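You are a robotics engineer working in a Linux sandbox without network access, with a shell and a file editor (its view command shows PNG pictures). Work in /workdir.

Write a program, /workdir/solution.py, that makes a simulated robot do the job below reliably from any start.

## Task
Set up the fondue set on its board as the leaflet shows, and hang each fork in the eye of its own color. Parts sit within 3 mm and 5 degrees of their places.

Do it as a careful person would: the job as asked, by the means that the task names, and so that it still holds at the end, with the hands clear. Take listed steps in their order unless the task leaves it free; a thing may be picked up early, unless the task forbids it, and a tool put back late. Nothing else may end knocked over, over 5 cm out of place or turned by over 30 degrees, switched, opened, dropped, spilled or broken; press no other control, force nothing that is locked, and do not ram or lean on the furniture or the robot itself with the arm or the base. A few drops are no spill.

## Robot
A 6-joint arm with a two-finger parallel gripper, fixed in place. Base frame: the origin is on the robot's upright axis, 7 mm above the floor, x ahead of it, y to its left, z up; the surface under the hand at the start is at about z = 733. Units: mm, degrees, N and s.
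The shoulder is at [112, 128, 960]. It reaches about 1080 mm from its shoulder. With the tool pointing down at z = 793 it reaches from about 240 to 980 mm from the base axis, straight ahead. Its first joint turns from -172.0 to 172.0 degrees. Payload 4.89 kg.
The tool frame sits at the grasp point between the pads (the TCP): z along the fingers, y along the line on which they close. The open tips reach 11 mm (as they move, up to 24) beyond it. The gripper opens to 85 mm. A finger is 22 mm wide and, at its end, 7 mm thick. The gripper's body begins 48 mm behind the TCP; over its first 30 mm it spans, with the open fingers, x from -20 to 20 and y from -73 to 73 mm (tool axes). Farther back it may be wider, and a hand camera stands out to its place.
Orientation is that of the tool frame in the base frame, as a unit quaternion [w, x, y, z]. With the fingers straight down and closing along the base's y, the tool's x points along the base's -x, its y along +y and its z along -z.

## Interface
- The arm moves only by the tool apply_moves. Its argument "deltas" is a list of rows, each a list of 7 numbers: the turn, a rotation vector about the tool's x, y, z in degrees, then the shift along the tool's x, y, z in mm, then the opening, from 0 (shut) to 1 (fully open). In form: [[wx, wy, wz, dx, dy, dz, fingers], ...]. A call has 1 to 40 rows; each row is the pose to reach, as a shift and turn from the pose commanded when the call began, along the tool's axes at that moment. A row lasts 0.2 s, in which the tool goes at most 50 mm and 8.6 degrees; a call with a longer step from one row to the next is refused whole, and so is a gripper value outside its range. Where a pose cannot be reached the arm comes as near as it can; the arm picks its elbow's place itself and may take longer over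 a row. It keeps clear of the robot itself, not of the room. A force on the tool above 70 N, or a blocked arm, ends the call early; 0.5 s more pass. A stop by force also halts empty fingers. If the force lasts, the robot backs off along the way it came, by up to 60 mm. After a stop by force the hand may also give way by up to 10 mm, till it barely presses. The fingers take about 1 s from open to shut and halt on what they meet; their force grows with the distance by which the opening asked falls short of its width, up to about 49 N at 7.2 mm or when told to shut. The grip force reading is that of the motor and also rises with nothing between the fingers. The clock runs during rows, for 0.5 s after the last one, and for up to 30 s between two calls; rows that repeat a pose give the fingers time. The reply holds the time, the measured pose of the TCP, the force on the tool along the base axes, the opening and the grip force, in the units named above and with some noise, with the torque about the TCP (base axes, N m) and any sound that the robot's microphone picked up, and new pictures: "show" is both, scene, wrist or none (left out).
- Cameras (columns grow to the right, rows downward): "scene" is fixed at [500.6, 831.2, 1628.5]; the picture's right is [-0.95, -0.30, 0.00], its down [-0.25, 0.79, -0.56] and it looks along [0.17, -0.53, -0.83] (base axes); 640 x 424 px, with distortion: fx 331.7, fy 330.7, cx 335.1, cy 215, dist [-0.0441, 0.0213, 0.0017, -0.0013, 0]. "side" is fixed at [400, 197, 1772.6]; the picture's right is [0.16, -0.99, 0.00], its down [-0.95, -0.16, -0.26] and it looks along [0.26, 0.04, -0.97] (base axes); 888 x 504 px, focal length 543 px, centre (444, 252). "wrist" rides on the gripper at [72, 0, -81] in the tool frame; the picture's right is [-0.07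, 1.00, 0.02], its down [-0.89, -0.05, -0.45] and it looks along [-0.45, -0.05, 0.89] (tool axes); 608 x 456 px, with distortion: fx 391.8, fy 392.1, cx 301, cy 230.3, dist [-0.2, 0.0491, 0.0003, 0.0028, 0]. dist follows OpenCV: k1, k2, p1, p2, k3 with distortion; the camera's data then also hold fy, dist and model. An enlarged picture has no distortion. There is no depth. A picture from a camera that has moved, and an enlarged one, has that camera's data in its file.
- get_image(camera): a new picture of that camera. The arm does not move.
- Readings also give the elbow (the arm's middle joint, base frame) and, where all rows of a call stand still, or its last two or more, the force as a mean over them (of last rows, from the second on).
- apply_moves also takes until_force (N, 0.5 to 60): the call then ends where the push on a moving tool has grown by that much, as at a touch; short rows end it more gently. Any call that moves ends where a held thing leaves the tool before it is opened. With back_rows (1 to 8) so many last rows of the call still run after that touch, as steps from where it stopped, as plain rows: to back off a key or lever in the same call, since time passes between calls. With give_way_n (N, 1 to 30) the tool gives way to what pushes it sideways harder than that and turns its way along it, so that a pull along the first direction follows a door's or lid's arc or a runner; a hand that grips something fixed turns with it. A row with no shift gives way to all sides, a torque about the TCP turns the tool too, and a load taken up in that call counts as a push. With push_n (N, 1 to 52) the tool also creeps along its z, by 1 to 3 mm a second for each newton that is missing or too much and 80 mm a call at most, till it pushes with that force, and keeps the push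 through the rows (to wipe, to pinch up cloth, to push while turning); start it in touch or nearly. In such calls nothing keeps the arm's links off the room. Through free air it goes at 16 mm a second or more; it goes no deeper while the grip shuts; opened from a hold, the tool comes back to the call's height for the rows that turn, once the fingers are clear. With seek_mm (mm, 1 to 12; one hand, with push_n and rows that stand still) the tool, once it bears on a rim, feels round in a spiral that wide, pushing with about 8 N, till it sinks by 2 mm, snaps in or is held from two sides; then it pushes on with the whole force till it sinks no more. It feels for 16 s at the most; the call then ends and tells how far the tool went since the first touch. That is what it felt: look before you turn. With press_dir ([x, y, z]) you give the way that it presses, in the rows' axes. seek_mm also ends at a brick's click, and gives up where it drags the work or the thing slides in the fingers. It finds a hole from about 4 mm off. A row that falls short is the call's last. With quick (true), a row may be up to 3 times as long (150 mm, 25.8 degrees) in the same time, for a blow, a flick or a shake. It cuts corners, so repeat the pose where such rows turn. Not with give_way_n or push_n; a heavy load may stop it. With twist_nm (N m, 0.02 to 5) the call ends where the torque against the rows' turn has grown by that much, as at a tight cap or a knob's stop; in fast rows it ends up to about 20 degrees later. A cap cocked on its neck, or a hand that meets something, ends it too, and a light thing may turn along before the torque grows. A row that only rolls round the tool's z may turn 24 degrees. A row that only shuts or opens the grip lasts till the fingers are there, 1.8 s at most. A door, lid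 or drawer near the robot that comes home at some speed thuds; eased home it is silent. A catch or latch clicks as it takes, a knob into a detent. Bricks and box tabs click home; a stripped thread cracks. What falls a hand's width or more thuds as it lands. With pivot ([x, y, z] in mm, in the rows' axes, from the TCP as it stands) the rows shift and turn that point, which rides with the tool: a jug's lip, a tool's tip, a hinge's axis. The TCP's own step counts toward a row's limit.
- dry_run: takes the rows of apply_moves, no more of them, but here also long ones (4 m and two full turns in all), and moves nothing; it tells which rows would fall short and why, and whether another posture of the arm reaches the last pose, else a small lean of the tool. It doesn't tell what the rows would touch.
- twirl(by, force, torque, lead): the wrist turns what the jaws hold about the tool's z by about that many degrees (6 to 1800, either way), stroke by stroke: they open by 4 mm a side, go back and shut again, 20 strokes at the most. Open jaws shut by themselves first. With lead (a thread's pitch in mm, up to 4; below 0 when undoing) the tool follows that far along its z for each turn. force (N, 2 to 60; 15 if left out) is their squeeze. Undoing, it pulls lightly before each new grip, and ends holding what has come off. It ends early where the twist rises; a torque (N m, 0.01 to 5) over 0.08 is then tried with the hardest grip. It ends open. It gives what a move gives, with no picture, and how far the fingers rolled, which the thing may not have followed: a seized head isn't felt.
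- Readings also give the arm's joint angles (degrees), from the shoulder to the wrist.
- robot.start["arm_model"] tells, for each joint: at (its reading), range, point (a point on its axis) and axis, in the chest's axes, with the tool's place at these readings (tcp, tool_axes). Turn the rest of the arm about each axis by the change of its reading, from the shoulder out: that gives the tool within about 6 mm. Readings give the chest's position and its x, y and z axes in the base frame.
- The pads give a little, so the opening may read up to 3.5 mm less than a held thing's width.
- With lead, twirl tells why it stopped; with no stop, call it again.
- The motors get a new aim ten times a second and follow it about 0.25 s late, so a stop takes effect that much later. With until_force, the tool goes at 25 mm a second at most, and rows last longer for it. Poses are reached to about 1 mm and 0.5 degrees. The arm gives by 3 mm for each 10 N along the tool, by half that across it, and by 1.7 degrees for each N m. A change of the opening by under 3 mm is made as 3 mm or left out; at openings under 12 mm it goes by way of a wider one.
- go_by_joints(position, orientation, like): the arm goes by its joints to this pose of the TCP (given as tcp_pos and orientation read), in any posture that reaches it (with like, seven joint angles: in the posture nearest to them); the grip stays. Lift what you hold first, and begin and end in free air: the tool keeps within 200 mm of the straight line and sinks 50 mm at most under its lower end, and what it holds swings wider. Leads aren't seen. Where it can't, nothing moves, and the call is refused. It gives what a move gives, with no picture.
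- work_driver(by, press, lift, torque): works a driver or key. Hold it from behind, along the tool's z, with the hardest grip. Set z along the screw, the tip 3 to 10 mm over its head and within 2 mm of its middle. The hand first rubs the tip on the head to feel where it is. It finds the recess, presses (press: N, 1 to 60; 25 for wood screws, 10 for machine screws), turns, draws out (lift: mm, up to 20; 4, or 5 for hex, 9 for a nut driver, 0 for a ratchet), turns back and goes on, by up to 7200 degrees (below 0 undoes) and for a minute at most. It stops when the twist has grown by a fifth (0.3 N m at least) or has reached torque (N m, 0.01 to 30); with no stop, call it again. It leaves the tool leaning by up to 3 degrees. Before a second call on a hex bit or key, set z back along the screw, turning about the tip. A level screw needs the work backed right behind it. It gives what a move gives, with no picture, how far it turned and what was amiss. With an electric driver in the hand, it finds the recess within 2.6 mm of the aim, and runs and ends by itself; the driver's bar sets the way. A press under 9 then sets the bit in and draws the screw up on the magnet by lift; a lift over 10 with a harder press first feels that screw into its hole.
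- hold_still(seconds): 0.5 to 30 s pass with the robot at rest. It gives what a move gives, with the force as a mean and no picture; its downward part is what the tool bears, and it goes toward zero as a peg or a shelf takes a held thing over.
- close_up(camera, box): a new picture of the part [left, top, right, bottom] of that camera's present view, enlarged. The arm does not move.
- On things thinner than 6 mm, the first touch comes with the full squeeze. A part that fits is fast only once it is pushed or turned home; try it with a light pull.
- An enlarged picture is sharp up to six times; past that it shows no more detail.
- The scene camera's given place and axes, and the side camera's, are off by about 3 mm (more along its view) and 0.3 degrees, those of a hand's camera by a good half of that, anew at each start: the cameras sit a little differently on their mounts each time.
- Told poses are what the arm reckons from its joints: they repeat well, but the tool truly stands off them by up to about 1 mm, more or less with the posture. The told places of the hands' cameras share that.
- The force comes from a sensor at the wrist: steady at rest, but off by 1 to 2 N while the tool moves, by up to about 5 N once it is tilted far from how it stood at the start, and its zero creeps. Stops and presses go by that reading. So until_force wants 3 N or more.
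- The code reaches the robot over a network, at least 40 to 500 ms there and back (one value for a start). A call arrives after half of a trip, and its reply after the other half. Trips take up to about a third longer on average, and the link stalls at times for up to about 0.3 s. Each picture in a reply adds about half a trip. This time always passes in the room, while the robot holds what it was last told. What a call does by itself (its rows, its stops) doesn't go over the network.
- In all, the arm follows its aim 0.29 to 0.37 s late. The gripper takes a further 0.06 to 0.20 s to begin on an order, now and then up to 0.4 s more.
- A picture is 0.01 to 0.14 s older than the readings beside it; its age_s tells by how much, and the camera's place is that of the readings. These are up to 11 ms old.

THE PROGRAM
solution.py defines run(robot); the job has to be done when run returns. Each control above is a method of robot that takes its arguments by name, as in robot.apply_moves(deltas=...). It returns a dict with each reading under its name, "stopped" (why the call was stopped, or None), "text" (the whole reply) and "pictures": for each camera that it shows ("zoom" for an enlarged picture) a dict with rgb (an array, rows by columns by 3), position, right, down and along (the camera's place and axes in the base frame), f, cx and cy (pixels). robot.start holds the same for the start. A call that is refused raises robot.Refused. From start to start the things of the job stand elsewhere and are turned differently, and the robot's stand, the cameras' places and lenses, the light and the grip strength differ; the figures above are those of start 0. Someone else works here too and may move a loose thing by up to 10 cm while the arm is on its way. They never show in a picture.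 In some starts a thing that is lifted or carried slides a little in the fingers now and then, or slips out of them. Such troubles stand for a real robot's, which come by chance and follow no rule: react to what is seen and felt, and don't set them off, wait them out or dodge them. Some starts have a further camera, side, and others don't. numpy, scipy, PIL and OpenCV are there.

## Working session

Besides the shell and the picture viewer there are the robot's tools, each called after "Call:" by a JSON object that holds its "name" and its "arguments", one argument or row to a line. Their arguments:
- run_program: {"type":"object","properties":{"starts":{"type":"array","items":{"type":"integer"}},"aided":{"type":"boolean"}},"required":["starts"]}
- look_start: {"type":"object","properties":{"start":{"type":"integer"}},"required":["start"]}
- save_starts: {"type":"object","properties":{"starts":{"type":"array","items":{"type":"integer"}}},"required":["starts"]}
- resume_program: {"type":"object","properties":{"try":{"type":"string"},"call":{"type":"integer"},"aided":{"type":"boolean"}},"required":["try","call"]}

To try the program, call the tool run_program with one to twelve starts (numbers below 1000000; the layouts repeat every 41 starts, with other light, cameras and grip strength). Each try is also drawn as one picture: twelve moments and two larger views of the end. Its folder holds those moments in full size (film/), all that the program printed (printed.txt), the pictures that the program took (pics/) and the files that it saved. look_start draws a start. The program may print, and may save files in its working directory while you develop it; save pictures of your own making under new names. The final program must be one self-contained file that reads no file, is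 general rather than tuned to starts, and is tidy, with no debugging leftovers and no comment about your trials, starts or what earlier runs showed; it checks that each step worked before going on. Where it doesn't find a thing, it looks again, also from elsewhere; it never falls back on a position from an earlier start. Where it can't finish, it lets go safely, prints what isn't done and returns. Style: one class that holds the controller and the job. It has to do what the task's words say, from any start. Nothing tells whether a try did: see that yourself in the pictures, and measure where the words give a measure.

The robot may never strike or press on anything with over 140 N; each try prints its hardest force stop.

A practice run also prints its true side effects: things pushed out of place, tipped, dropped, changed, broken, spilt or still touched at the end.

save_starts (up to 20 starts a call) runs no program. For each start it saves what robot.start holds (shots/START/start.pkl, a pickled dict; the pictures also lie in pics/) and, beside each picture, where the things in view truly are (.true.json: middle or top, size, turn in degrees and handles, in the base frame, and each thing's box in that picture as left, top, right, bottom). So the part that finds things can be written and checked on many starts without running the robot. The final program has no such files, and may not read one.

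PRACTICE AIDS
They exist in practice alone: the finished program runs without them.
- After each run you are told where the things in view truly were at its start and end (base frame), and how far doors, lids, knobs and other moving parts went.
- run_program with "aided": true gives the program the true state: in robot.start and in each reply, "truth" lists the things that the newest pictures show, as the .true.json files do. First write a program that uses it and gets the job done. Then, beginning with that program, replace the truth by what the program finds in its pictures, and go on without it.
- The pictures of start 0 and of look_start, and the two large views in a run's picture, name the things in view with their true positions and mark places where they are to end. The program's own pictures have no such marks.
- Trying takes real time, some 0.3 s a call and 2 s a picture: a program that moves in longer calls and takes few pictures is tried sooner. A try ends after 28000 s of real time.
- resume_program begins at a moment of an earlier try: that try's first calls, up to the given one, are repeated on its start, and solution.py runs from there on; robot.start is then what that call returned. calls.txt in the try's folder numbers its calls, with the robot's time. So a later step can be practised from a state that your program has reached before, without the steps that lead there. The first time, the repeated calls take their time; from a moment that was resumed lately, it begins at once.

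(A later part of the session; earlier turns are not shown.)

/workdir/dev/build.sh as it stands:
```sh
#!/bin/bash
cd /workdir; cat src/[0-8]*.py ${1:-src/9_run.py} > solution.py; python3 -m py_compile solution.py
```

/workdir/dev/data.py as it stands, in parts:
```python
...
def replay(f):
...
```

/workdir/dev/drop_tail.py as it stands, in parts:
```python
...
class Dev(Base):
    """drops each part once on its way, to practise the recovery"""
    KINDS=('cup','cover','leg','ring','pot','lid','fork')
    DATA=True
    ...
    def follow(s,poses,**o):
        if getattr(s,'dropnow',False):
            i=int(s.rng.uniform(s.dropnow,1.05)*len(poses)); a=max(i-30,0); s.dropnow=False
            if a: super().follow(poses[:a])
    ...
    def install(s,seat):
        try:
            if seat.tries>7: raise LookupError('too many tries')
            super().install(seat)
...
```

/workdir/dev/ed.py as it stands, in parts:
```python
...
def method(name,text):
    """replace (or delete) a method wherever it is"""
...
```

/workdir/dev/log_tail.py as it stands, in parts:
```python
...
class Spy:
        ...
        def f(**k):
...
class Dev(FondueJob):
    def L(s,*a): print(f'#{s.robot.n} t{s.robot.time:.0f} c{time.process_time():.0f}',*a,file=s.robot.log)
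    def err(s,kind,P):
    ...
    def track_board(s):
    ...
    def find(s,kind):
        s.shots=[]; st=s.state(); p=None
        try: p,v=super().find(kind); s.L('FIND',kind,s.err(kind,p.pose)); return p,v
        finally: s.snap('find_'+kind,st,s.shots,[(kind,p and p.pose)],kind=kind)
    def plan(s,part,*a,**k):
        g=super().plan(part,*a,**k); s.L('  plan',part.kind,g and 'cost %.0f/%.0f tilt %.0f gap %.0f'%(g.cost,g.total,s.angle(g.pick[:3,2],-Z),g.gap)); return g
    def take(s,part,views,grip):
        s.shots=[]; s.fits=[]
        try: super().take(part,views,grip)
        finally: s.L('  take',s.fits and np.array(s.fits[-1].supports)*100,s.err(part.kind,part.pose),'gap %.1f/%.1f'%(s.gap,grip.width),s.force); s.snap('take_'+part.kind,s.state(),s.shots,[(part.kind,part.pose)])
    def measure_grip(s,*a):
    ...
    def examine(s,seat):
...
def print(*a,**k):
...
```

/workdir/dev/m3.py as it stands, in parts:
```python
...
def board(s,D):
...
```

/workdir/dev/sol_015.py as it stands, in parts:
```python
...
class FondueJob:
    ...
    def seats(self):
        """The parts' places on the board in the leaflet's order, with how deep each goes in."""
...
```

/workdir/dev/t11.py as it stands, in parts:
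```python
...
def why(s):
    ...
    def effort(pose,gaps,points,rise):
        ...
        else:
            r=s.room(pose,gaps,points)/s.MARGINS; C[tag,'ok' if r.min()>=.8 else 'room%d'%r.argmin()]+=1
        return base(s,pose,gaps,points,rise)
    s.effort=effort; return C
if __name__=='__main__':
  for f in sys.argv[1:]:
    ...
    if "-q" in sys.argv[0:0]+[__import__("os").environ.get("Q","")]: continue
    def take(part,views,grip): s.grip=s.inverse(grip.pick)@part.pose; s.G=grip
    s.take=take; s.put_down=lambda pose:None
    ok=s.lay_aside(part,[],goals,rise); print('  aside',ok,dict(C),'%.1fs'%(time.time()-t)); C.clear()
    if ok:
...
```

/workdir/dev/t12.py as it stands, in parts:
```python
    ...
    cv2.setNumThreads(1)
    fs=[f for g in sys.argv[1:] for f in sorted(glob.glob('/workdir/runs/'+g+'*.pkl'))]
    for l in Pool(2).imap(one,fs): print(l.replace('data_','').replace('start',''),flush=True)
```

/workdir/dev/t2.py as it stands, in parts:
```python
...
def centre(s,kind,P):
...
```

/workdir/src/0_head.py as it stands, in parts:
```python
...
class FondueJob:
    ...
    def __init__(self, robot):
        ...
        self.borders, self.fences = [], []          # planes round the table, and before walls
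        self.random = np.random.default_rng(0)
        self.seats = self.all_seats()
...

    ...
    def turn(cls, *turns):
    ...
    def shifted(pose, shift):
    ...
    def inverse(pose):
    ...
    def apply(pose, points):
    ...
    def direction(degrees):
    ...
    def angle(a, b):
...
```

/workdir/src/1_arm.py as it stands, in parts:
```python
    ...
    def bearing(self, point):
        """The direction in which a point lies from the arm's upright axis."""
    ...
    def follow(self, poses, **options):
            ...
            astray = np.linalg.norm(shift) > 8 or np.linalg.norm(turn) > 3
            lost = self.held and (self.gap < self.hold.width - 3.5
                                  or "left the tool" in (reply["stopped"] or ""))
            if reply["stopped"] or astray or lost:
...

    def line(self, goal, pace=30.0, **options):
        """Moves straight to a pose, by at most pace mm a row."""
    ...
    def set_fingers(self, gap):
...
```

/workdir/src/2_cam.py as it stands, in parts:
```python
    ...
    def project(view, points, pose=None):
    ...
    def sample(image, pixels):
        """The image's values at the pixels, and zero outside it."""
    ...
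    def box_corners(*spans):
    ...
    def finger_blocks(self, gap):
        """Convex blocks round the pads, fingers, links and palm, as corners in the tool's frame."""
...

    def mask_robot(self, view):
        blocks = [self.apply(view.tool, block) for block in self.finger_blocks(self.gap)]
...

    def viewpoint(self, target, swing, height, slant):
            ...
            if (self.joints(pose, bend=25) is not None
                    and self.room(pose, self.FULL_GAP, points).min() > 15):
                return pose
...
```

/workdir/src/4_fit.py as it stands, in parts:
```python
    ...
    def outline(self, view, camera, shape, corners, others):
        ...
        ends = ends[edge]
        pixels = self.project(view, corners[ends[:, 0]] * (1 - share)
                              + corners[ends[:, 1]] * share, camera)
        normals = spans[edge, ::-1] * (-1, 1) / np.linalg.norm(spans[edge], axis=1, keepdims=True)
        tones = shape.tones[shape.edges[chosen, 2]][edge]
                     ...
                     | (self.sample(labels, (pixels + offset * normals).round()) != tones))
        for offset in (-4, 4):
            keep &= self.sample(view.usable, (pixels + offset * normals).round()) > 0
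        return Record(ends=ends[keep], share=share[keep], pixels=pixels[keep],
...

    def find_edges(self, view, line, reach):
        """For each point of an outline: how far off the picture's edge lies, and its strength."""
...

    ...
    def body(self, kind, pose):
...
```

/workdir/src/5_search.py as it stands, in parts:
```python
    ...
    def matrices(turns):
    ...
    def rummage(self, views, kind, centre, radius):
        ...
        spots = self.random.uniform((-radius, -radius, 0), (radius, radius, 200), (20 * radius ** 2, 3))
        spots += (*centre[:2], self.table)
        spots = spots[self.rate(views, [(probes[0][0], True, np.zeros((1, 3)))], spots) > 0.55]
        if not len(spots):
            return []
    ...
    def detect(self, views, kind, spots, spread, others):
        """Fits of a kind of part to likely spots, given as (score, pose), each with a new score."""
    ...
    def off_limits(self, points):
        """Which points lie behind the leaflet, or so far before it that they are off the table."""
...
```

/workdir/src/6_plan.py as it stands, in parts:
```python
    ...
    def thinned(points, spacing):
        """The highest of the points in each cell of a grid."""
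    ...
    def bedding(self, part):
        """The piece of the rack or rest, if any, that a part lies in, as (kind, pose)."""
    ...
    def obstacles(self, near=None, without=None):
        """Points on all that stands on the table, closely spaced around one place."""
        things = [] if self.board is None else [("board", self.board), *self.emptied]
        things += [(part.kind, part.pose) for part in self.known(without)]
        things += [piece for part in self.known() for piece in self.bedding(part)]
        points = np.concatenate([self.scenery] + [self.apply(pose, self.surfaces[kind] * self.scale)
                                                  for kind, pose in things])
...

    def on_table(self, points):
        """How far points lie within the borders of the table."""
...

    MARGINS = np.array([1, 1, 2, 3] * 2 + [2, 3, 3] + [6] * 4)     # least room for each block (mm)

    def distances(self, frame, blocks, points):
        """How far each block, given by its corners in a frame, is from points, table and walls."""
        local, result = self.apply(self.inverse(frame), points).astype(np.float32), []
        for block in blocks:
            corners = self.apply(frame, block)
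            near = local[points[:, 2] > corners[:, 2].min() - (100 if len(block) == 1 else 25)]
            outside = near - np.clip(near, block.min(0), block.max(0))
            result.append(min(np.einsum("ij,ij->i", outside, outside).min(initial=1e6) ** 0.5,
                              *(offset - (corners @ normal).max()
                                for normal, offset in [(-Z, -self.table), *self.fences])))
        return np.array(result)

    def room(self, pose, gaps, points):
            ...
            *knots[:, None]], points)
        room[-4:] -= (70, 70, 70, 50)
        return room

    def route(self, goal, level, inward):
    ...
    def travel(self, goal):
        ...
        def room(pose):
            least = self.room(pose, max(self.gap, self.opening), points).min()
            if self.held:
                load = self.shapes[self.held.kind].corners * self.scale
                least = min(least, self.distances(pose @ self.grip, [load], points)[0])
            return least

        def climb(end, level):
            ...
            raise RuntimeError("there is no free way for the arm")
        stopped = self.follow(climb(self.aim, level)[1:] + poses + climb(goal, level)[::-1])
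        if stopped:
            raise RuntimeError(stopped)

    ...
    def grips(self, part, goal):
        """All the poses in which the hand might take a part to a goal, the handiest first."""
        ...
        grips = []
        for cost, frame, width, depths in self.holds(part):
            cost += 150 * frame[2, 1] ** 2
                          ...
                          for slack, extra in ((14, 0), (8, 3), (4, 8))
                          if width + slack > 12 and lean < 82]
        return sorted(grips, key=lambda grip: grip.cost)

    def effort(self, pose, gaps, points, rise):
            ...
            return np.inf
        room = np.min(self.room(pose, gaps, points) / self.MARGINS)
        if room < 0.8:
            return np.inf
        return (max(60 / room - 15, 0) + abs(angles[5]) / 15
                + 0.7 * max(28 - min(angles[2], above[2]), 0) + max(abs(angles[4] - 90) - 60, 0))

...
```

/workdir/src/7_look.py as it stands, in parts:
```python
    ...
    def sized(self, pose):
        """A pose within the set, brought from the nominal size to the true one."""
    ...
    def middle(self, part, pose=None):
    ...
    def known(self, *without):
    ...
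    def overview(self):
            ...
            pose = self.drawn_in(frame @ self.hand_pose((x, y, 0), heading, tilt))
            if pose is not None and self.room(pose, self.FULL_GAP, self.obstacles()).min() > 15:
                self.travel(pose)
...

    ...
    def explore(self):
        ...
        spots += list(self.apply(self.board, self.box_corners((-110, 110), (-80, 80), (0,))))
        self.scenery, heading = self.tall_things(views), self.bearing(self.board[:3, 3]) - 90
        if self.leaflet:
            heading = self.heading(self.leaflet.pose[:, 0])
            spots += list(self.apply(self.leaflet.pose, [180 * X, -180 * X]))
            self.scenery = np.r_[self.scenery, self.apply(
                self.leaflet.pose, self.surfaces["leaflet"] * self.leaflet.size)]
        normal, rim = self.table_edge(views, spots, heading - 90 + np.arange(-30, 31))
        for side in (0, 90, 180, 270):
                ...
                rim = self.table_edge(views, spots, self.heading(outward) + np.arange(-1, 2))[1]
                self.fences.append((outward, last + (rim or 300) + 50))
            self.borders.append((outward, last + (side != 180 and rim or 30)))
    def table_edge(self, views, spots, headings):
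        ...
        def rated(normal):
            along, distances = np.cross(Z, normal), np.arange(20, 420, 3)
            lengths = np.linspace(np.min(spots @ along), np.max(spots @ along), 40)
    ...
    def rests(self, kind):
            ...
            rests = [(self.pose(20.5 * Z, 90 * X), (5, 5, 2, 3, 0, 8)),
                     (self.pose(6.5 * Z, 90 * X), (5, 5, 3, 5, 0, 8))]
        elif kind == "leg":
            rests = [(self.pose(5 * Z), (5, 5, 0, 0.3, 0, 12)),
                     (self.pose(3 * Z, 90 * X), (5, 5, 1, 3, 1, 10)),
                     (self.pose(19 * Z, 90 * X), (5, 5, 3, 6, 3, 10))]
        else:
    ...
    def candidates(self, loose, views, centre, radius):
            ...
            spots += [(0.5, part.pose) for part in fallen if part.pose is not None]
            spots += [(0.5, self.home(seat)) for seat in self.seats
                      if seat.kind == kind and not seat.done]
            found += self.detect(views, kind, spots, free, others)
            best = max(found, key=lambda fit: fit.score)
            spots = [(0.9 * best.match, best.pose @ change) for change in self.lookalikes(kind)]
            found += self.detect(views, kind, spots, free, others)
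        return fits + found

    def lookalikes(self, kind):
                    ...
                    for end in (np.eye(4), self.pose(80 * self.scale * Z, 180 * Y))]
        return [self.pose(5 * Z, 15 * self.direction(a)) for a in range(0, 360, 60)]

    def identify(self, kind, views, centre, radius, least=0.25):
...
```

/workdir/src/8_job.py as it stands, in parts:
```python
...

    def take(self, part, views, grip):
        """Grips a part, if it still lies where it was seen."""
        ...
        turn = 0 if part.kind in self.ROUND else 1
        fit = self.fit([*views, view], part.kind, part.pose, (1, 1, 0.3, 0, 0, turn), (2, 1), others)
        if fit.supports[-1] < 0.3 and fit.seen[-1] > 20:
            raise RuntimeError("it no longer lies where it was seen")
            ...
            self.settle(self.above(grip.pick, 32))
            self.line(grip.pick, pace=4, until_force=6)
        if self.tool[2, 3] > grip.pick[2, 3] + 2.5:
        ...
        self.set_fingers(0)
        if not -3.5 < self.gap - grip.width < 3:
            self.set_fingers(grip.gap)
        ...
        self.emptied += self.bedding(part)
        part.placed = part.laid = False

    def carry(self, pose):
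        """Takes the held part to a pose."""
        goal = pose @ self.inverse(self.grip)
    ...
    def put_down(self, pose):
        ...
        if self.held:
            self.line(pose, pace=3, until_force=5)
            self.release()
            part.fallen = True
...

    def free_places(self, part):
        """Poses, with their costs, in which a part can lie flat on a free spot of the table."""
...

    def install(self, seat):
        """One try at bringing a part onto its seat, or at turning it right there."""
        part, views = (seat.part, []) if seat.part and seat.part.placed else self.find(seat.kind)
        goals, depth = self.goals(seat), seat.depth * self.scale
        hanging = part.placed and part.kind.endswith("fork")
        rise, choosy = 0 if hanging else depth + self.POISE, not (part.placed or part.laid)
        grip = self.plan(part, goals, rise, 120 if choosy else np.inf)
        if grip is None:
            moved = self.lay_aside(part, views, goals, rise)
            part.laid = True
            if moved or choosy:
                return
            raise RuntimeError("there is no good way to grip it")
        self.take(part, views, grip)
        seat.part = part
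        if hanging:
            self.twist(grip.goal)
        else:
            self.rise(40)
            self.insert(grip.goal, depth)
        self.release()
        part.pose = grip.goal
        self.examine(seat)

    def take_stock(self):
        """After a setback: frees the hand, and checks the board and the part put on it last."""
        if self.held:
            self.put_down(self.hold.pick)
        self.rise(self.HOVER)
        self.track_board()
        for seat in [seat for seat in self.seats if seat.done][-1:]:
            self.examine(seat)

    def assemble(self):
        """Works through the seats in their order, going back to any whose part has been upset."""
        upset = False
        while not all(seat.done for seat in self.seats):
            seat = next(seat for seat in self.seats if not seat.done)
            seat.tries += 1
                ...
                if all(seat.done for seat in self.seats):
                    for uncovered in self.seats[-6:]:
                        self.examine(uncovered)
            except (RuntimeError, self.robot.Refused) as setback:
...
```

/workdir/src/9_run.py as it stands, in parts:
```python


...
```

View /workdir/v/a.jpg

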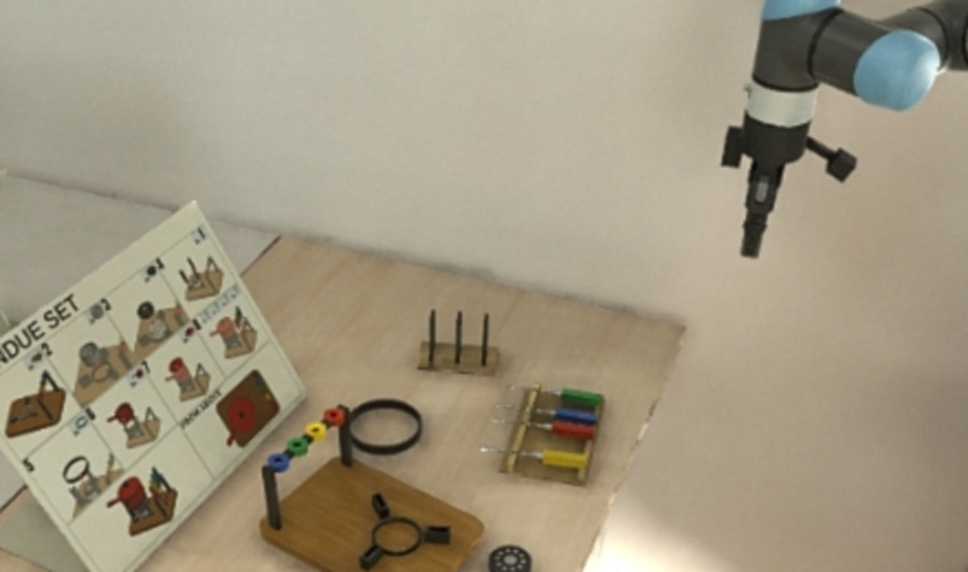

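```bash
cd /workdir && python - <<'E'
import sys; sys.path.insert(0,'dev'); from ed import *
sub('7','self.fences.append((outward, last + (rim or 300) + 50))','self.fences.append((outward, last + (rim or 300) + 5))')
method('distances','''
    def distances(self, frame, blocks, points):
        """How far each block, given by its corners in a frame, is from points, table and walls."""
        local = self.apply(self.inverse(frame), points).astype(np.float32)
        for block in blocks:
            corners = self.apply(frame, block)
            near = local[points[:, 2] > corners[:, 2].min() - (100 if len(block) == 1 else 25)]
            outside = near - np.clip(near, block.min(0), block.max(0))
            yield min(np.einsum("ij,ij->i", outside, outside).min(initial=1e6) ** 0.5,
                      *(offset - (corners @ normal).max()
                        for normal, offset in [(-Z, -self.table), *self.fences]))
''')
sub('6','''        room[-4:] -= (70, 70, 70, 50)
        return room
''','''        return (distance - radius for distance, radius in zip(room, [0] * 11 + [62, 70, 70, 50]))
''')
sub('2','self.room(pose, self.FULL_GAP, points).min() > 15','min(self.room(pose, self.FULL_GAP, points)) > 15')
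sub('7','self.room(pose, self.FULL_GAP, self.obstacles()).min() > 15','min(self.room(pose, self.FULL_GAP, self.obstacles())) > 15')
sub('6','least = self.room(pose, max(self.gap, self.opening), points).min()','least = min(self.room(pose, max(self.gap, self.opening), points))')
sub('6','self.distances(pose @ self.grip, [load], points)[0])','*self.distances(pose @ self.grip, [load], points))')
sub('6','''        room = np.min(self.room(pose, gaps, points) / self.MARGINS)
        if room < 0.8:
            return np.inf
''','''        room = np.inf
        for distance, margin in zip(self.room(pose, gaps, points), self.MARGINS):
            room = min(room, distance / margin)
            if room < 0.8:
                return np.inf
''')
sub('6','MARGINS = np.array([1, 1, 2, 3] * 2 + [2, 3, 3] + [6] * 4)     #','MARGINS = [1, 1, 1, 1, 2, 2, 2, 2, 2, 3, 3, 6, 6, 6, 6]     #')
sub('6','''        stopped = self.follow(climb(self.aim, level)[1:] + poses + climb(goal, level)[::-1])
        if stopped:
''','''        way = climb(self.aim, level) + poses + climb(goal, level)[::-1]
        stopped = self.follow(way[1:])
        if stopped:
            if "blocked" in stopped:
                reached = np.argmin([np.linalg.norm((pose - self.tool)[:3, 3]) for pose in way])
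                self.line(way[max(reached - 2, 0)])
                self.fences = [(normal, offset - 15) for normal, offset in self.fences]
''')
method('holds','''
    def lying_holds(self, part, rough):
        """Ways to hold a fork or leg that lies; rough ones only serve to lay it down elsewhere."""
        def hold(cost, z, half, width, depths, roll=0, turn=0):
            frame = self.turn((up + roll) * Z) @ self.pose((half, 0, z), 90 * Y, turn * Z)
            return cost + abs(roll) / 2, frame, self.direction(abs(roll)) @ (width, 2 * half, 0), depths

        up = max(range(0, 360, 90), key=lambda a: part.pose[2, :3] @ self.direction(a))
        rolls = (0, -10, 10, -20, 20, -40, 40) if rough else (0,)
        if part.kind == "leg":
            half, width = (3, 24) if up % 180 else (12, 6)
            depths = (2 * half - 1.4, half + 0.5)
            holds = [hold(2 * rank, z, half, width, depths, roll) for roll in rolls[:3]
                     for rank, z in enumerate((60, 50, 68, 38, 25, 12))]
            spare = [hold(15, 40, half, 80, depths, turn=90)]
        else:
            holds = [hold(2 * rank, z, 6.5, 13, (15.5, 11.6, 9, 6.8), roll) for roll in rolls
                     for rank, z in enumerate((25, 32, 19, 40, 50, 9))]
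            spare = [hold(20, z, 1.5, 3, (6.5, 4), roll) for roll in rolls for z in (-30, -55)]
        return [(cost, frame @ self.turn(a * Z), width, depths)
                for cost, frame, width, depths in holds + spare * rough for a in (0, 180)]

    def holds(self, part, goal):
        """Ways to hold a part: (cost, frame on top of what is gripped, its width, depths of grip).

        The fingers close along the frame's y.
        """
        around, quarters = range(0, 360, 15), range(0, 360, 90)
        if part.kind in ("cup", "cover", "lid"):
            top, width, depths = {"cup": (28, 54, (13, 10, 7)), "cover": (17, 54, (8.5,)),
                                  "lid": (39, 25.8, (17, 13))}[part.kind]
            holds = [(0, self.pose(top * Z, a * Z), width, depths) for a in around]
        elif part.kind in ("ring", "pot"):
            top, radius, depths = {"ring": (16, 51.4, (12,)), "pot": (62, 58, (24,))}[part.kind]
            holds = [(0, self.pose(radius * self.direction(a) + top * Z, (a + side) * Z), 5, depths)
                     for a in around for side in (90, -90)]
        elif part.pose[2, 2] < 0.7:
            holds = self.lying_holds(part, bool(goal[2, 2] < 0.5))
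        elif part.kind == "leg":
            holds = [(0, self.pose(80 * Z, a * Z), 24, (30, 22)) if a % 180 else
                     (30, self.pose(80 * Z, a * Z), 6, (30, 22)) for a in quarters]
        else:
            holds = [(0, self.pose(57 * Z, a * Z), 13, (20, 14)) for a in quarters]
        return [(cost, part.pose @ self.sized(frame), width * self.scale,
                 np.multiply(depths, self.scale)) for cost, frame, width, depths in holds]
''')
sub('6','in self.holds(part):','in self.holds(part, goal):')
sub('6','if width + slack > 12 and lean < 82]','if 12 < width + slack <= self.FULL_GAP and lean < 82]')
sub('1','''            lost = self.held and (self.gap < self.hold.width - 3.5
''','''            lost = self.held and (self.gap < 0.6 * self.hold.width - 1.5
''')
sub('8','def take(self, part, views, grip):','def take(self, part, grip):')
sub('8','''        fit = self.fit([*views, view], part.kind, part.pose, (1, 1, 0.3, 0, 0, turn), (2, 1), others)
        if fit.supports[-1] < 0.3 and fit.seen[-1] > 20:''','''        fit = self.fit([view], part.kind, part.pose, (0.7, 0.7, 0, 0, 0, turn), (2, 1), others)
        if fit.support < 0.3 and fit.seen[0] > 20:''')
sub('8','if not -3.5 < self.gap - grip.width < 3:','if not 0.6 * grip.width - 1.2 < self.gap < grip.width + 3:')
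sub('8','''        part.placed = part.laid = False
''','''        part.placed = part.laid = False
        for seat in self.seats:
            seat.done = seat.done and seat.part is not part
''')
sub('8','''            self.line(pose, pace=3, until_force=5)
''','''            tips = self.apply(pose, np.concatenate(self.finger_blocks(self.gap)))[:, 2].min()
            sink = np.clip(tips - self.table - 1, 0, 3)
            self.line(self.shifted(pose, -sink * Z), pace=2.5, until_force=5)
''')
method('free_places','''
    def free_places(self, part, stance):
        """Poses, with their costs, in which a part can rest so on a free spot of the table."""
        lift = -self.middle(part, stance) * (1, 1, 0) - self.body(part.kind, stance)[1].min(0) * Z
        stance = self.shifted(stance, lift)
        shadow = self.thinned(self.apply(stance, self.surfaces[part.kind] * self.scale), 12)
        steps, headings = np.arange(-450, 450, 20), np.arange(0, 360, 20)[:, None] * Z
        spots = self.board[:3, 3] + self.box_corners(steps, steps, (0,))
        spots = spots[self.on_table(spots) > 50]
        shadows = spots[:, None, None] + shadow @ self.matrices(-headings)
        tree = cKDTree(self.obstacles(without=part)[:, :2])
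        room = np.minimum(tree.query(shadows[..., :2], distance_upper_bound=50)[0].min(2), 50)
        detour = sum(np.linalg.norm(spots - end[:3, 3], axis=1) for end in (part.pose, self.board))
        stretch = np.abs(np.hypot(*(spots - self.arm.base)[:, :2].T) - 620)
        brink = np.maximum(110 - self.on_table(spots), 0)
        costs = (50 - room) / 2 + (detour / 60 + stretch / 20 + brink / 5)[:, None]
        places = {}
        for i, j in sorted(np.argwhere(room > 16).tolist(), key=lambda pair: costs[tuple(pair)]):
            cell = (j, *spots[i, :2] // 100)
            if cell not in places and len(places) < 150:
                places[cell] = costs[i, j], self.pose(spots[i], headings[j]) @ stance
        return places.values()

    def handy_places(self, part, stance, goals, rise):
        """Free places, with costs that tell how well a part gets from there to its goals."""
        points, hands = self.obstacles(self.middle(part, goals[0][1]), part), []
        for grip in self.grips(Record(kind=part.kind, pose=stance), goals[0][1])[:60]:
            hand, gaps = self.inverse(stance) @ grip.pick, (grip.width, grip.gap)
            efforts = [cost + self.effort(goal @ hand, gaps, points, rise) for cost, goal in goals[:10]]
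            hands.append((grip.cost + min(150, *efforts), hand, grip.gap))
        hands = sorted(hands, key=lambda item: item[0])[:3]
        places = [(cost + min(later + self.effort(pose @ hand, gap, points, self.HOVER)
                              for later, hand, gap in hands), pose)
                  for cost, pose in self.free_places(part, stance)]
        return sorted((place for place in places if place[0] < np.inf), key=lambda place: place[0])
''')
method('lay_aside','''
    def lay_aside(self, part, goals, rise):
        """Puts a part where it can be gripped for its goals; returns whether there was a way."""
        stances = [] if part.kind.endswith("fork") else [np.eye(4)]
        if part.kind.endswith(self.SLIM):
            stances.append(max((self.turn(90 * X, a * Z) for a in range(0, 360, 90)),
                               key=lambda face: face[2, :3] @ part.pose[2, :3]))
        best = None
        for stance in stances:
            places = self.handy_places(part, stance, goals, rise)[:25]
            if places:
                best = self.plan(part, places, self.HOVER, best.total if best else np.inf) or best
        if best:
            self.take(part, best)
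            self.put_down(best.goal @ self.inverse(self.grip))
        return best is not None
''')
method('install','''
    def install(self, seat):
        """One try at bringing a part onto its seat, or at turning it right there."""
        lid = next(other for other in self.seats if other.kind == "lid")
        if seat.kind == "pot" and lid.done:
            self.lay_aside(lid.part, self.goals(lid), self.HOVER)
            return
        part = seat.part if seat.part and seat.part.placed else self.find(seat.kind)
        goals, depth = self.goals(seat), seat.depth * self.scale
        hanging = part.placed and part.kind.endswith("fork")
        rise, choosy = 0 if hanging else depth + self.POISE, not (part.placed or part.laid)
        grip = self.plan(part, goals, rise, 120 if choosy else np.inf)
        if grip is None:
            moved = self.lay_aside(part, goals, rise)
            part.laid = True
            if moved or choosy:
                return
            raise RuntimeError("there is no good way to grip it")
        self.take(part, grip)
        seat.part = part
        if hanging:
            self.twist(grip.goal)
        else:
            self.rise(40)
            self.insert(grip.goal, depth)
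        self.release()
        part.pose = grip.goal
        self.examine(seat)
''')
method('take_stock','''
    def take_stock(self):
        """After a setback: frees the hand, and checks the board and what may be upset on it."""
        if self.held:
            self.put_down(self.hold.pick)
        self.rise(self.HOVER)
        self.track_board()
        for kind in {part.kind for part in self.known() if part.fallen}:
            self.find(kind)
        done = [seat for seat in self.seats if seat.done]
        stack = [seat for seat in done if not seat.kind.endswith("fork")]
        for seat in stack[-1:]:
            self.examine(seat)
''')
sub('7','''                     (self.pose(3 * Z, 90 * X), (5, 5, 1, 3, 1, 10)),
''','''                     (self.pose(), (5, 5, 0, 0.3, 0, 12)),
                     (self.pose(3 * Z, 90 * X), (5, 5, 0.2, 0.2, 0.2, 10)),
                     (self.pose(12 * Z, 90 * X, 90 * Z), (5, 5, 0.2, 0.2, 0.2, 10)),
''')
sub('7','(self.pose(6.5 * Z, 90 * X), (5, 5, 3, 5, 0, 8))]','(self.pose(6.5 * Z, 90 * X), (5, 5, 0.2, 0.2, 0, 8))]')
sub('5','''        spots += (*centre[:2], self.table)
''','''        spots += (*centre[:2], self.table)
        spots = spots[(np.hypot(*(spots - centre)[:, :2].T) < radius) & ~self.off_limits(spots)]
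''')
sub('7','''            spots += [(0.5, self.home(seat)) for seat in self.seats
                      if seat.kind == kind and not seat.done]
            found += self.detect(views, kind, spots, free, others)
            best = max(found, key=lambda fit: fit.score)
            spots = [(0.9 * best.match, best.pose @ change) for change in self.lookalikes(kind)]
            found += self.detect(views, kind, spots, free, others)
        return fits + found
''','''            spots += [(0.6, self.home(seat) @ change) for seat in self.seats
                      if seat.kind == kind and not seat.done
                      and np.linalg.norm((self.home(seat)[:3, 3] - centre)[:2]) < radius
                      for change in [np.eye(4), *self.tippings()]]
            found += self.borne(fallen[0], self.detect(views, kind, spots, free, others))
            spots = [(0.9 * fit.match, fit.pose @ change) for change in self.lookalikes(kind)
                     for fit in sorted(found, key=lambda fit: fit.score)[-1:]]
            found += self.borne(fallen[0], self.detect(views, kind, spots, free, others))
        return fits + found

    def borne(self, part, fits):
        """The fits, marked down where the part would float, sink into the table or be overturned."""
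        tree = cKDTree(self.obstacles(without=part))
        for fit in fits:
            points = self.apply(fit.pose, self.surfaces[part.kind][::5] * self.scale)
            height = points[:, 2].min() - self.table
            gap = min(height, tree.query(points, distance_upper_bound=40)[0].min() - 4)
            fit.score /= 1 + max(gap / 10, -height / 4, 0) ** 2
            if not part.kind.endswith(self.SLIM):
                fit.score *= 0.7 + 0.3 * fit.pose[2, 2]
        return fits

    def tippings(self):
        return [self.pose(3 * Z, 15 * self.direction(a)) for a in range(0, 360, 45)]
''')
sub('7','''        return [self.pose(5 * Z, 15 * self.direction(a)) for a in range(0, 360, 60)]
''','''        return self.tippings()
''')
sub('dev/log_tail.py','''    def take(s,part,views,grip):
        s.shots=[]; s.fits=[]
        try: super().take(part,views,grip)''','''    def set_fingers(s,gap):
        super().set_fingers(gap)
        if gap==0: s.shut=s.gap
    def put_down(s,pose):
        p=s.held; super().put_down(pose); s.L('  put down tilt %.0f'%s.angle(p.pose[:3,2],Z),p.pose[:3,3])
    def take(s,part,grip):
        s.shots=[]; s.fits=[]; s.shut=-1
        try: super().take(part,grip)''')
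sub('dev/log_tail.py',"%(s.gap,grip.width)","%(s.shut,grip.width)")
sub('dev/log_tail.py',"try: p,v=super().find(kind); s.L('FIND',kind,s.err(kind,p.pose)); return p,v","try: p=super().find(kind); s.L('FIND',kind,s.err(kind,p.pose)); return p")
sub('dev/t11.py','def take(part,views,grip)','def take(part,grip)')
sub('dev/t11.py','s.lay_aside(part,[],goals,rise)','s.lay_aside(part,goals,rise)')
sub('dev/t11.py','''        else:
            r=s.room(pose,gaps,points)/s.MARGINS; C[tag,'ok' if r.min()>=.8 else 'room%d'%r.argmin()]+=1''','''        else: C[tag,next(('r%d'%i for i,(r,m) in enumerate(zip(s.room(pose,gaps,points),s.MARGINS)) if r/m<.8),'ok')]+=1''')
E
dev/build.sh dev/off_tail.py; cat > dev/t13.py <<'E'
from t11 import *
def one(f):
    s,V,d=replay(f); k=d['kind']; t=d['t']; part=[p for p in s.known() if p.kind==k and p.fallen and not p.placed][-1]; part.pose=None
    s.fences=[(n,o-45*('/018' in f)) for n,o in s.fences]
    out=f.split('/')[-2][9:]+' '+f.split('/')[-1][:-4].replace('data_','')
    seen=s.identify(k,V[3:],np.array(t['centre']),60,.45)
    if not seen: return out+' UNSEEN'
    part=min(seen,key=lambda q:np.linalg.norm(s.middle(q)-t['centre'])); out+=' e%.1f'%np.linalg.norm(s.middle(part)-t['centre'])
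    seat=[x for x in s.seats if x.kind==k and not x.done][0]; goals=s.goals(seat); rise=seat.depth*s.scale+s.POISE
    def take(part,grip): s.grip=s.inverse(grip.pick)@part.pose; s.G=grip
    s.take=take; s.put_down=lambda pose:None; t0=time.time()
    for i in range(4):
        C=why(s) if VERB else {}
        g=s.plan(part,goals,rise,np.inf if i else 120)
        if g: out+=' | go %.0f/%.0f'%(g.cost,g.total); break
        C.clear()
        if s.lay_aside(part,goals,rise): part.pose=s.G.goal; out+=' | %s w%.0f %.0f/%.0f'%('stand' if part.pose[2,2]>.9 else 'flat',s.G.width,s.G.cost,s.G.total)
        elif i: out+=' | FAIL '+str(dict(C)); break
    return out+' %.0fs'%(time.time()-t0)
import os; VERB=os.environ.get('V')
if __name__=='__main__':
    from multiprocessing import Pool
    cv2.setNumThreads(1)
    fs=[f for g in sys.argv[1:] for f in sorted(glob.glob('/workdir/runs/'+g+'*.pkl'))]
    for l in Pool(2).imap(one,fs): print(l,flush=True)
E
export OMP_NUM_THREADS=1 OPENBLAS_NUM_THREADS=1; timeout 570 python dev/t13.py '018*/*data_leg' '018*[034]/*data_[by]*fork' '018_start1*/*data_red' '018_start0/*data_red'
```

```text
0 310_leg e1.1 | flat w23 12/57 | go 5/14 12s
0 405_leg e1.1 | flat w23 12/53 | go 5/10 11s
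0 481_leg e1.1 | go 5/18 1s
1 190_leg e0.8 | flat w6 11/62 | go 5/5 7s
1 328_leg e1.2 | flat w22 5/50 | go 9/14 25s
1 436_leg e2.0 | go 13/32 3s
12 194_leg e1.0 | flat w23 4/54 | go 5/12 19s
12 433_leg e1.2 | stand w23 15/50 | go 0/3 10s
13 224_leg e1.0 | stand w23 5/34 | go 0/5 9s
13 303_leg e2.0 | FAIL {} 14s
3 219_leg e4.9 | FAIL {} 14s
4 194_leg e1.9 | go 7/80 3s
4 268_leg e1.2 | go 5/19 1s
4 364_leg e1.2 | go 5/16 1s
0 715_yellow_fork e2.0 | FAIL {} 14s
0 889_blue_fork e2.6 | go 20/29 2s
13 520_yellow_fork e2.9 | go 0/11 1s
13 683_blue_fork e1.4 | go 49/86 4s
3 510_blue_fork e3.9 | FAIL {} 6s
3 657_yellow_fork e0.8 | go 0/13 1s
4 448_blue_fork e2.4 | FAIL {} 9s
4 596_yellow_fork e1.4 | go 14/26 2s
1 772_red_fork e3.9 | FAIL {} 8s
12 762_red_fork e2.8 | FAIL {} 8s
13 441_red_fork e2.4 | go 7/27 3s
0 551_red_fork e4.6 | go 2/7 0s
```

```bash
cd /workdir && export OMP_NUM_THREADS=1 OPENBLAS_NUM_THREADS=1; V=1 timeout 570 python dev/t13.py '018_start13/303_data' '018_start3/219_data' '018_start0/715_data' '018_start3/510_data' '018_start4/448_data' '018_start1/772_data' '018_start12/762_data' | sed -e "s/[(),']//g"
```

```text
13 303_leg e2.0 | FAIL {goal reach: 208 pick ok: 583 pick reach: 4316 pick roll: 29 pick r11: 31 pick r7: 17 pick r6: 19 goal ok: 20 goal r0: 6 goal r1: 6 pick r9: 79 pick r10: 55 pick r13: 1 pick r2: 14 pick r3: 13 pick r4: 1 pick r1: 292 pick r0: 716 pick r12: 2} 27s
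3 219_leg e4.9 | FAIL {goal reach: 152 goal ok: 14 goal r10: 14 pick ok: 679 pick reach: 4160 pick r6: 11 pick r7: 10 pick roll: 38 pick r11: 74 goal r9: 45 goal r0: 5 goal r1: 6 goal r2: 2 goal r3: 2 pick r10: 14 pick r9: 28 pick r13: 2 pick r0: 1010 pick r1: 142} 26s
0 715_yellow_fork e2.0 | FAIL {goal ok: 327 goal reach: 248 goal roll: 25 pick r0: 368 pick reach: 78 pick roll: 4} 26s
3 510_blue_fork e3.9 | FAIL {goal ok: 302 goal reach: 298 pick r0: 351 pick roll: 32 pick reach: 67} 10s
4 448_blue_fork e2.4 | FAIL {goal ok: 529 goal reach: 68 goal r10: 3 pick r0: 365 pick reach: 71 pick roll: 14} 15s
1 772_red_fork e3.9 | FAIL {goal reach: 329 goal ok: 245 goal roll: 26 pick r0: 370 pick roll: 27 pick reach: 53} 14s
12 762_red_fork e2.8 | FAIL {goal reach: 329 goal r2: 61 goal ok: 80 goal r0: 21 goal r3: 53 goal r1: 20 goal roll: 35 goal r6: 1 pick r0: 325 pick reach: 95 pick roll: 30} 13s
```

```bash
cd /workdir && python - <<'E'
import sys; sys.path.insert(0,'dev'); from ed import *
sub('8','''        lift = -self.middle(part, stance) * (1, 1, 0) - self.body(part.kind, stance)[1].min(0) * Z
        stance = self.shifted(stance, lift)
        shadow =''','''        shadow =''')
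sub('8','''        points, hands = self.obstacles(self.middle(part, goals[0][1]), part), []
        for grip in self.grips(Record(kind=part.kind, pose=stance), goals[0][1])[:60]:
''','''        lift = -self.middle(part, stance) * (1, 1, 0) - self.body(part.kind, stance)[1].min(0) * Z
        stance = self.shifted(stance, lift)
        points, hands = self.obstacles(self.middle(part, goals[0][1]), part), []
        grips = (grip for grip in self.grips(Record(kind=part.kind, pose=stance), goals[0][1])
                 if grip.gap > grip.width + 10 and self.tip_height(grip.pick, grip.gap) > 0.9)
        for grip in itertools.islice(grips, 30):
''')
sub('8','''            tips = self.apply(pose, np.concatenate(self.finger_blocks(self.gap)))[:, 2].min()
            sink = np.clip(tips - self.table - 1, 0, 3)
''','''            sink = np.clip(self.tip_height(pose, self.gap) - self.table - 1, 0, 3)
''')
sub('2','''    def mask_robot(''','''    def tip_height(self, pose, gap):
        return self.apply(pose, np.concatenate(self.finger_blocks(gap)))[:, 2].min()

    def mask_robot(''')
E
dev/build.sh dev/off_tail.py; export OMP_NUM_THREADS=1 OPENBLAS_NUM_THREADS=1; V=1 timeout 570 python dev/t13.py '018_start0/715_data' '018_start3/510_data' '018_start4/448_data' '018_start1/772_data' '018_start12/762_data' | sed -e "s/[(),']//g"; python dev/pick.py .5 4 '018_start13/303_data:1,4' '018_start3/219_data:3,5' && echo ok
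```

```text
0 715_yellow_fork e2.0 | flat w14 64/128 | go 5/27 114s
3 510_blue_fork e3.9 | flat w15 50/104 | go 17/22 86s
4 448_blue_fork e2.4 | FAIL {goal ok: 260 goal reach: 38 goal r10: 2 pick ok: 227 pick r10: 44 pick r7: 17 pick r11: 17 pick reach: 159 pick r13: 3 pick r9: 38 pick roll: 90 pick r6: 19 pick r1: 5256 pick r0: 16924} 163s
1 772_red_fork e3.9 | flat w14 98/173 | go 17/17 157s
12 762_red_fork e2.8 | flat w14 70/241 | go 20/25 34s
ok
```

View /workdir/v/a.jpg

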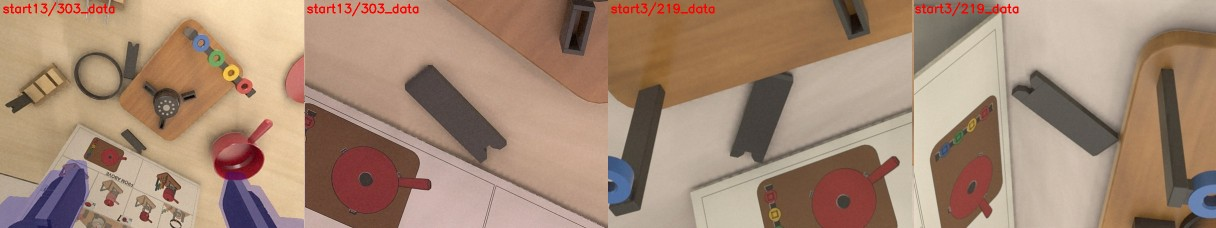

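```bash
cd /workdir && python - <<'E'
import sys; sys.path.insert(0,'dev'); from ed import *
sub('7','''        self.scenery, heading = self.tall_things(views), self.bearing(self.board[:3, 3]) - 90
''','''        heading = self.bearing(self.board[:3, 3]) - 90
''')
sub('7','''            self.scenery = np.r_[self.scenery, self.apply(
                self.leaflet.pose, self.surfaces["leaflet"] * self.leaflet.size)]
''','''            self.scenery = self.apply(self.leaflet.pose, self.surfaces["leaflet"] * self.leaflet.size)
        self.scenery = np.r_[self.scenery, self.tall_things(views)]
''')
sub('6','''        things = [] if self.board is None else [("board", self.board), *self.emptied]
        things += [(part.kind, part.pose) for part in self.known(without)]
        things += [piece for part in self.known() for piece in self.bedding(part)]
''','''        things = [] if self.board is None else [("board", self.board)]
        things += [(part.kind, part.pose) for part in self.known(without)]
        things += [(kind, self.shifted(pose, -self.leeway * Z))
                   for kind, pose in sum(map(self.bedding, self.known()), self.emptied)]
''')
sub('6','''            yield min(np.einsum("ij,ij->i", outside, outside).min(initial=1e6) ** 0.5,
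                      *(offset - (corners @ normal).max()
                        for normal, offset in [(-Z, -self.table), *self.fences]))
''','''            yield min(np.einsum("ij,ij->i", outside, outside).min(initial=1e6) ** 0.5,
                      corners[:, 2].min() - self.table,
                      *(offset + 2 * self.leeway - (corners @ normal).max()
                        for normal, offset in self.fences))
''')
sub('0','''        self.random =''','''        self.leeway = 0                             # taken off the margins round rack, rest and walls
        self.random =''')
sub('8','''            raise RuntimeError("there is no good way to grip it")
''','''            if self.leeway >= 20:
                raise LookupError(f"there is no way to grip the {part.kind}")
            self.leeway += 10
            return
''')
sub('8','''        part.pose = grip.goal
        self.examine(seat)''','''        part.pose, self.leeway = grip.goal, 0
        self.examine(seat)''')
sub('8','self.line(grip.pick, pace=4, until_force=6)','self.line(grip.pick, pace=2 if part.fallen else 4, until_force=6)')
sub('7','max(gap / 10, -height / 4, 0)','max(gap / 10, -height / 3, 0)')
sub('dev/t13.py',"    out=f.split","    s.leeway=int(os.environ.get('LEE',0)); L=s.apply(s.leaflet.pose,s.surfaces['leaflet']*s.leaflet.size); s.scenery=np.r_[L,s.scenery[cKDTree(L[:,:2]).query(s.scenery[:,:2])[0]>45]]\n    out=f.split")
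E
dev/build.sh dev/off_tail.py; export OMP_NUM_THREADS=1 OPENBLAS_NUM_THREADS=1; V=1 timeout 570 python dev/t13.py '018_start13/303_data' '018_start3/219_data' | sed -e "s/[(),']//g"; LEE=10 python dev/t13.py '018_start4/448_data'; python dev/t12.py '018*/*data_c' '018_start0/551_data' '018_start3/219_data'
```

```text
13 303_leg e2.0 | flat w78 48/142 | go 6/24 18s
3 219_leg e4.9 | FAIL {goal reach: 72 goal ok: 10 goal r10: 8 pick ok: 677 pick reach: 4160 pick r7: 12 pick roll: 38 pick r11: 77 goal r9: 22 goal r0: 4 goal r1: 4 pick r10: 14 pick r6: 10 pick r9: 26 pick r13: 2 pick r0: 1010 pick r1: 142} 25s
4 448_blue_fork e2.4 | flat w3 34/87 | go 17/20 18s
0 060_cup | e 0.9 tilt 0/0 m0.64 s0.76 5s | e 1.1 tilt 0/0 m0.69 s0.88 3s
0 150_cover | e 2.6 tilt 17/26 m0.54 s0.66 4s | e 1.9 tilt 18/26 m0.60 s0.55 3s
1 059_cup | e 0.8 tilt 2/0 m0.75 s0.82 4s | e 1.5 tilt 0/0 m0.78 s0.93 3s
1 127_cover | e 0.3 tilt 0/0 m0.76 s0.99 4s | e 0.5 tilt 0/0 m1.00 s0.85 2s
12 061_cup | e 0.5 tilt 3/0 m0.60 s0.72 5s | e 1.1 tilt 1/0 m0.69 s0.85 4s
12 123_cover | e 0.3 tilt 0/0 m0.53 s1.00 4s | e 1.0 tilt 0/0 m0.85 s0.98 2s
13 062_cup | e 1.2 tilt 3/0 m0.60 s0.78 5s | e 1.1 tilt 0/0 m0.60 s0.88 4s
13 152_cover | e 2.7 tilt 10/14 m0.60 s0.76 3s | e 1.0 tilt 15/14 m0.60 s0.70 3s
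3 062_cup | e 0.6 tilt 2/0 m0.61 s0.76 5s | e 1.1 tilt 1/0 m0.69 s0.71 4s
3 159_cover | e 1.1 tilt 33/33 m0.76 s0.93 4s | e 1.6 tilt 33/33 m0.83 s0.87 2s
4 062_cup | e 0.5 tilt 0/0 m0.69 s0.69 5s | e 0.8 tilt 0/0 m0.86 s0.88 3s
4 125_cover | e 1.3 tilt 0/0 m0.62 s0.97 4s | e 1.1 tilt 0/0 m1.00 s0.96 2s
0 551_red_fork | e 1.5 tilt 17/16 m0.60 s0.95 3s | e 3.9 tilt 17/16 m0.60 s0.94 3s
3 219_leg | e 0.9 tilt 90/90 m0.69 s0.89 8s | e 4.6 tilt 91/90 m0.80 s0.74 3s
```

```bash
cd /workdir && python - <<'E'
import sys; sys.path.insert(0,'dev'); from ed import *
sub('4','''        pixels = self.project(view, corners[ends[:, 0]] * (1 - share)
                              + corners[ends[:, 1]] * share, camera)
''','''        points = corners[ends[:, 0]] * (1 - share) + corners[ends[:, 1]] * share
        pixels = self.project(view, points, camera)
''')
sub('4','''        for offset in (-4, 4):
            keep &= self.sample(view.usable''','''        if self.board is not None:
            keep &= ~self.behind_board(camera[:3, 3], points)
        for offset in (-4, 4):
            keep &= self.sample(view.usable''')
sub('4','''    def find_edges(''','''    def behind_board(self, eye, points):
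        """Which points the board's edge hides from an eye."""
        eye, points = (self.apply(self.inverse(self.board), p) / self.scale for p in (eye, points))
        crossings = points + (eye - points) * (16 - points[:, 2:]) / (eye[2] - points[:, 2:])
        return (points[:, 2] < 11) & np.all(np.abs(crossings[:, :2]) < (125, 90), 1)

    def find_edges(''')
sub('7','''            if not part.kind.endswith(self.SLIM):
''','''            fit.pose[2, 3] -= min(height, 0)
            if not part.kind.endswith(self.SLIM):
''')
sub('dev/drop_extra.py',"KINDS=('cup','cover','leg','ring','pot','lid','fork')","KINDS=('leg','ring','pot','lid')\n    def fork_order(s,seats): return super().fork_order(seats) if 'fork' in s.KINDS else []")
sub('dev/drop_extra.py',"seat.tries>7","seat.tries>10")
sub('dev/drop_extra.py',"uniform(s.dropnow,1.05)","uniform(s.dropnow,1.0)")
sub('8','''                    for uncovered in self.seats[-6:]:
                        self.examine(uncovered)''','''                    for uncovered in self.seats[:5:-1]:
                        self.examine(uncovered)''')
E
dev/build.sh dev/off_tail.py; export OMP_NUM_THREADS=1 OPENBLAS_NUM_THREADS=1; timeout 570 python dev/t13.py '018_start3/219_data' '018_start13/224_data'; cat dev/log_tail.py dev/drop_extra.py > dev/drop_tail.py; dev/build.sh dev/drop_tail.py
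```

```text
3 219_leg e1.3 | FAIL {} 14s
13 224_leg e1.0 | stand w23 5/33 | go 0/5 7s
```

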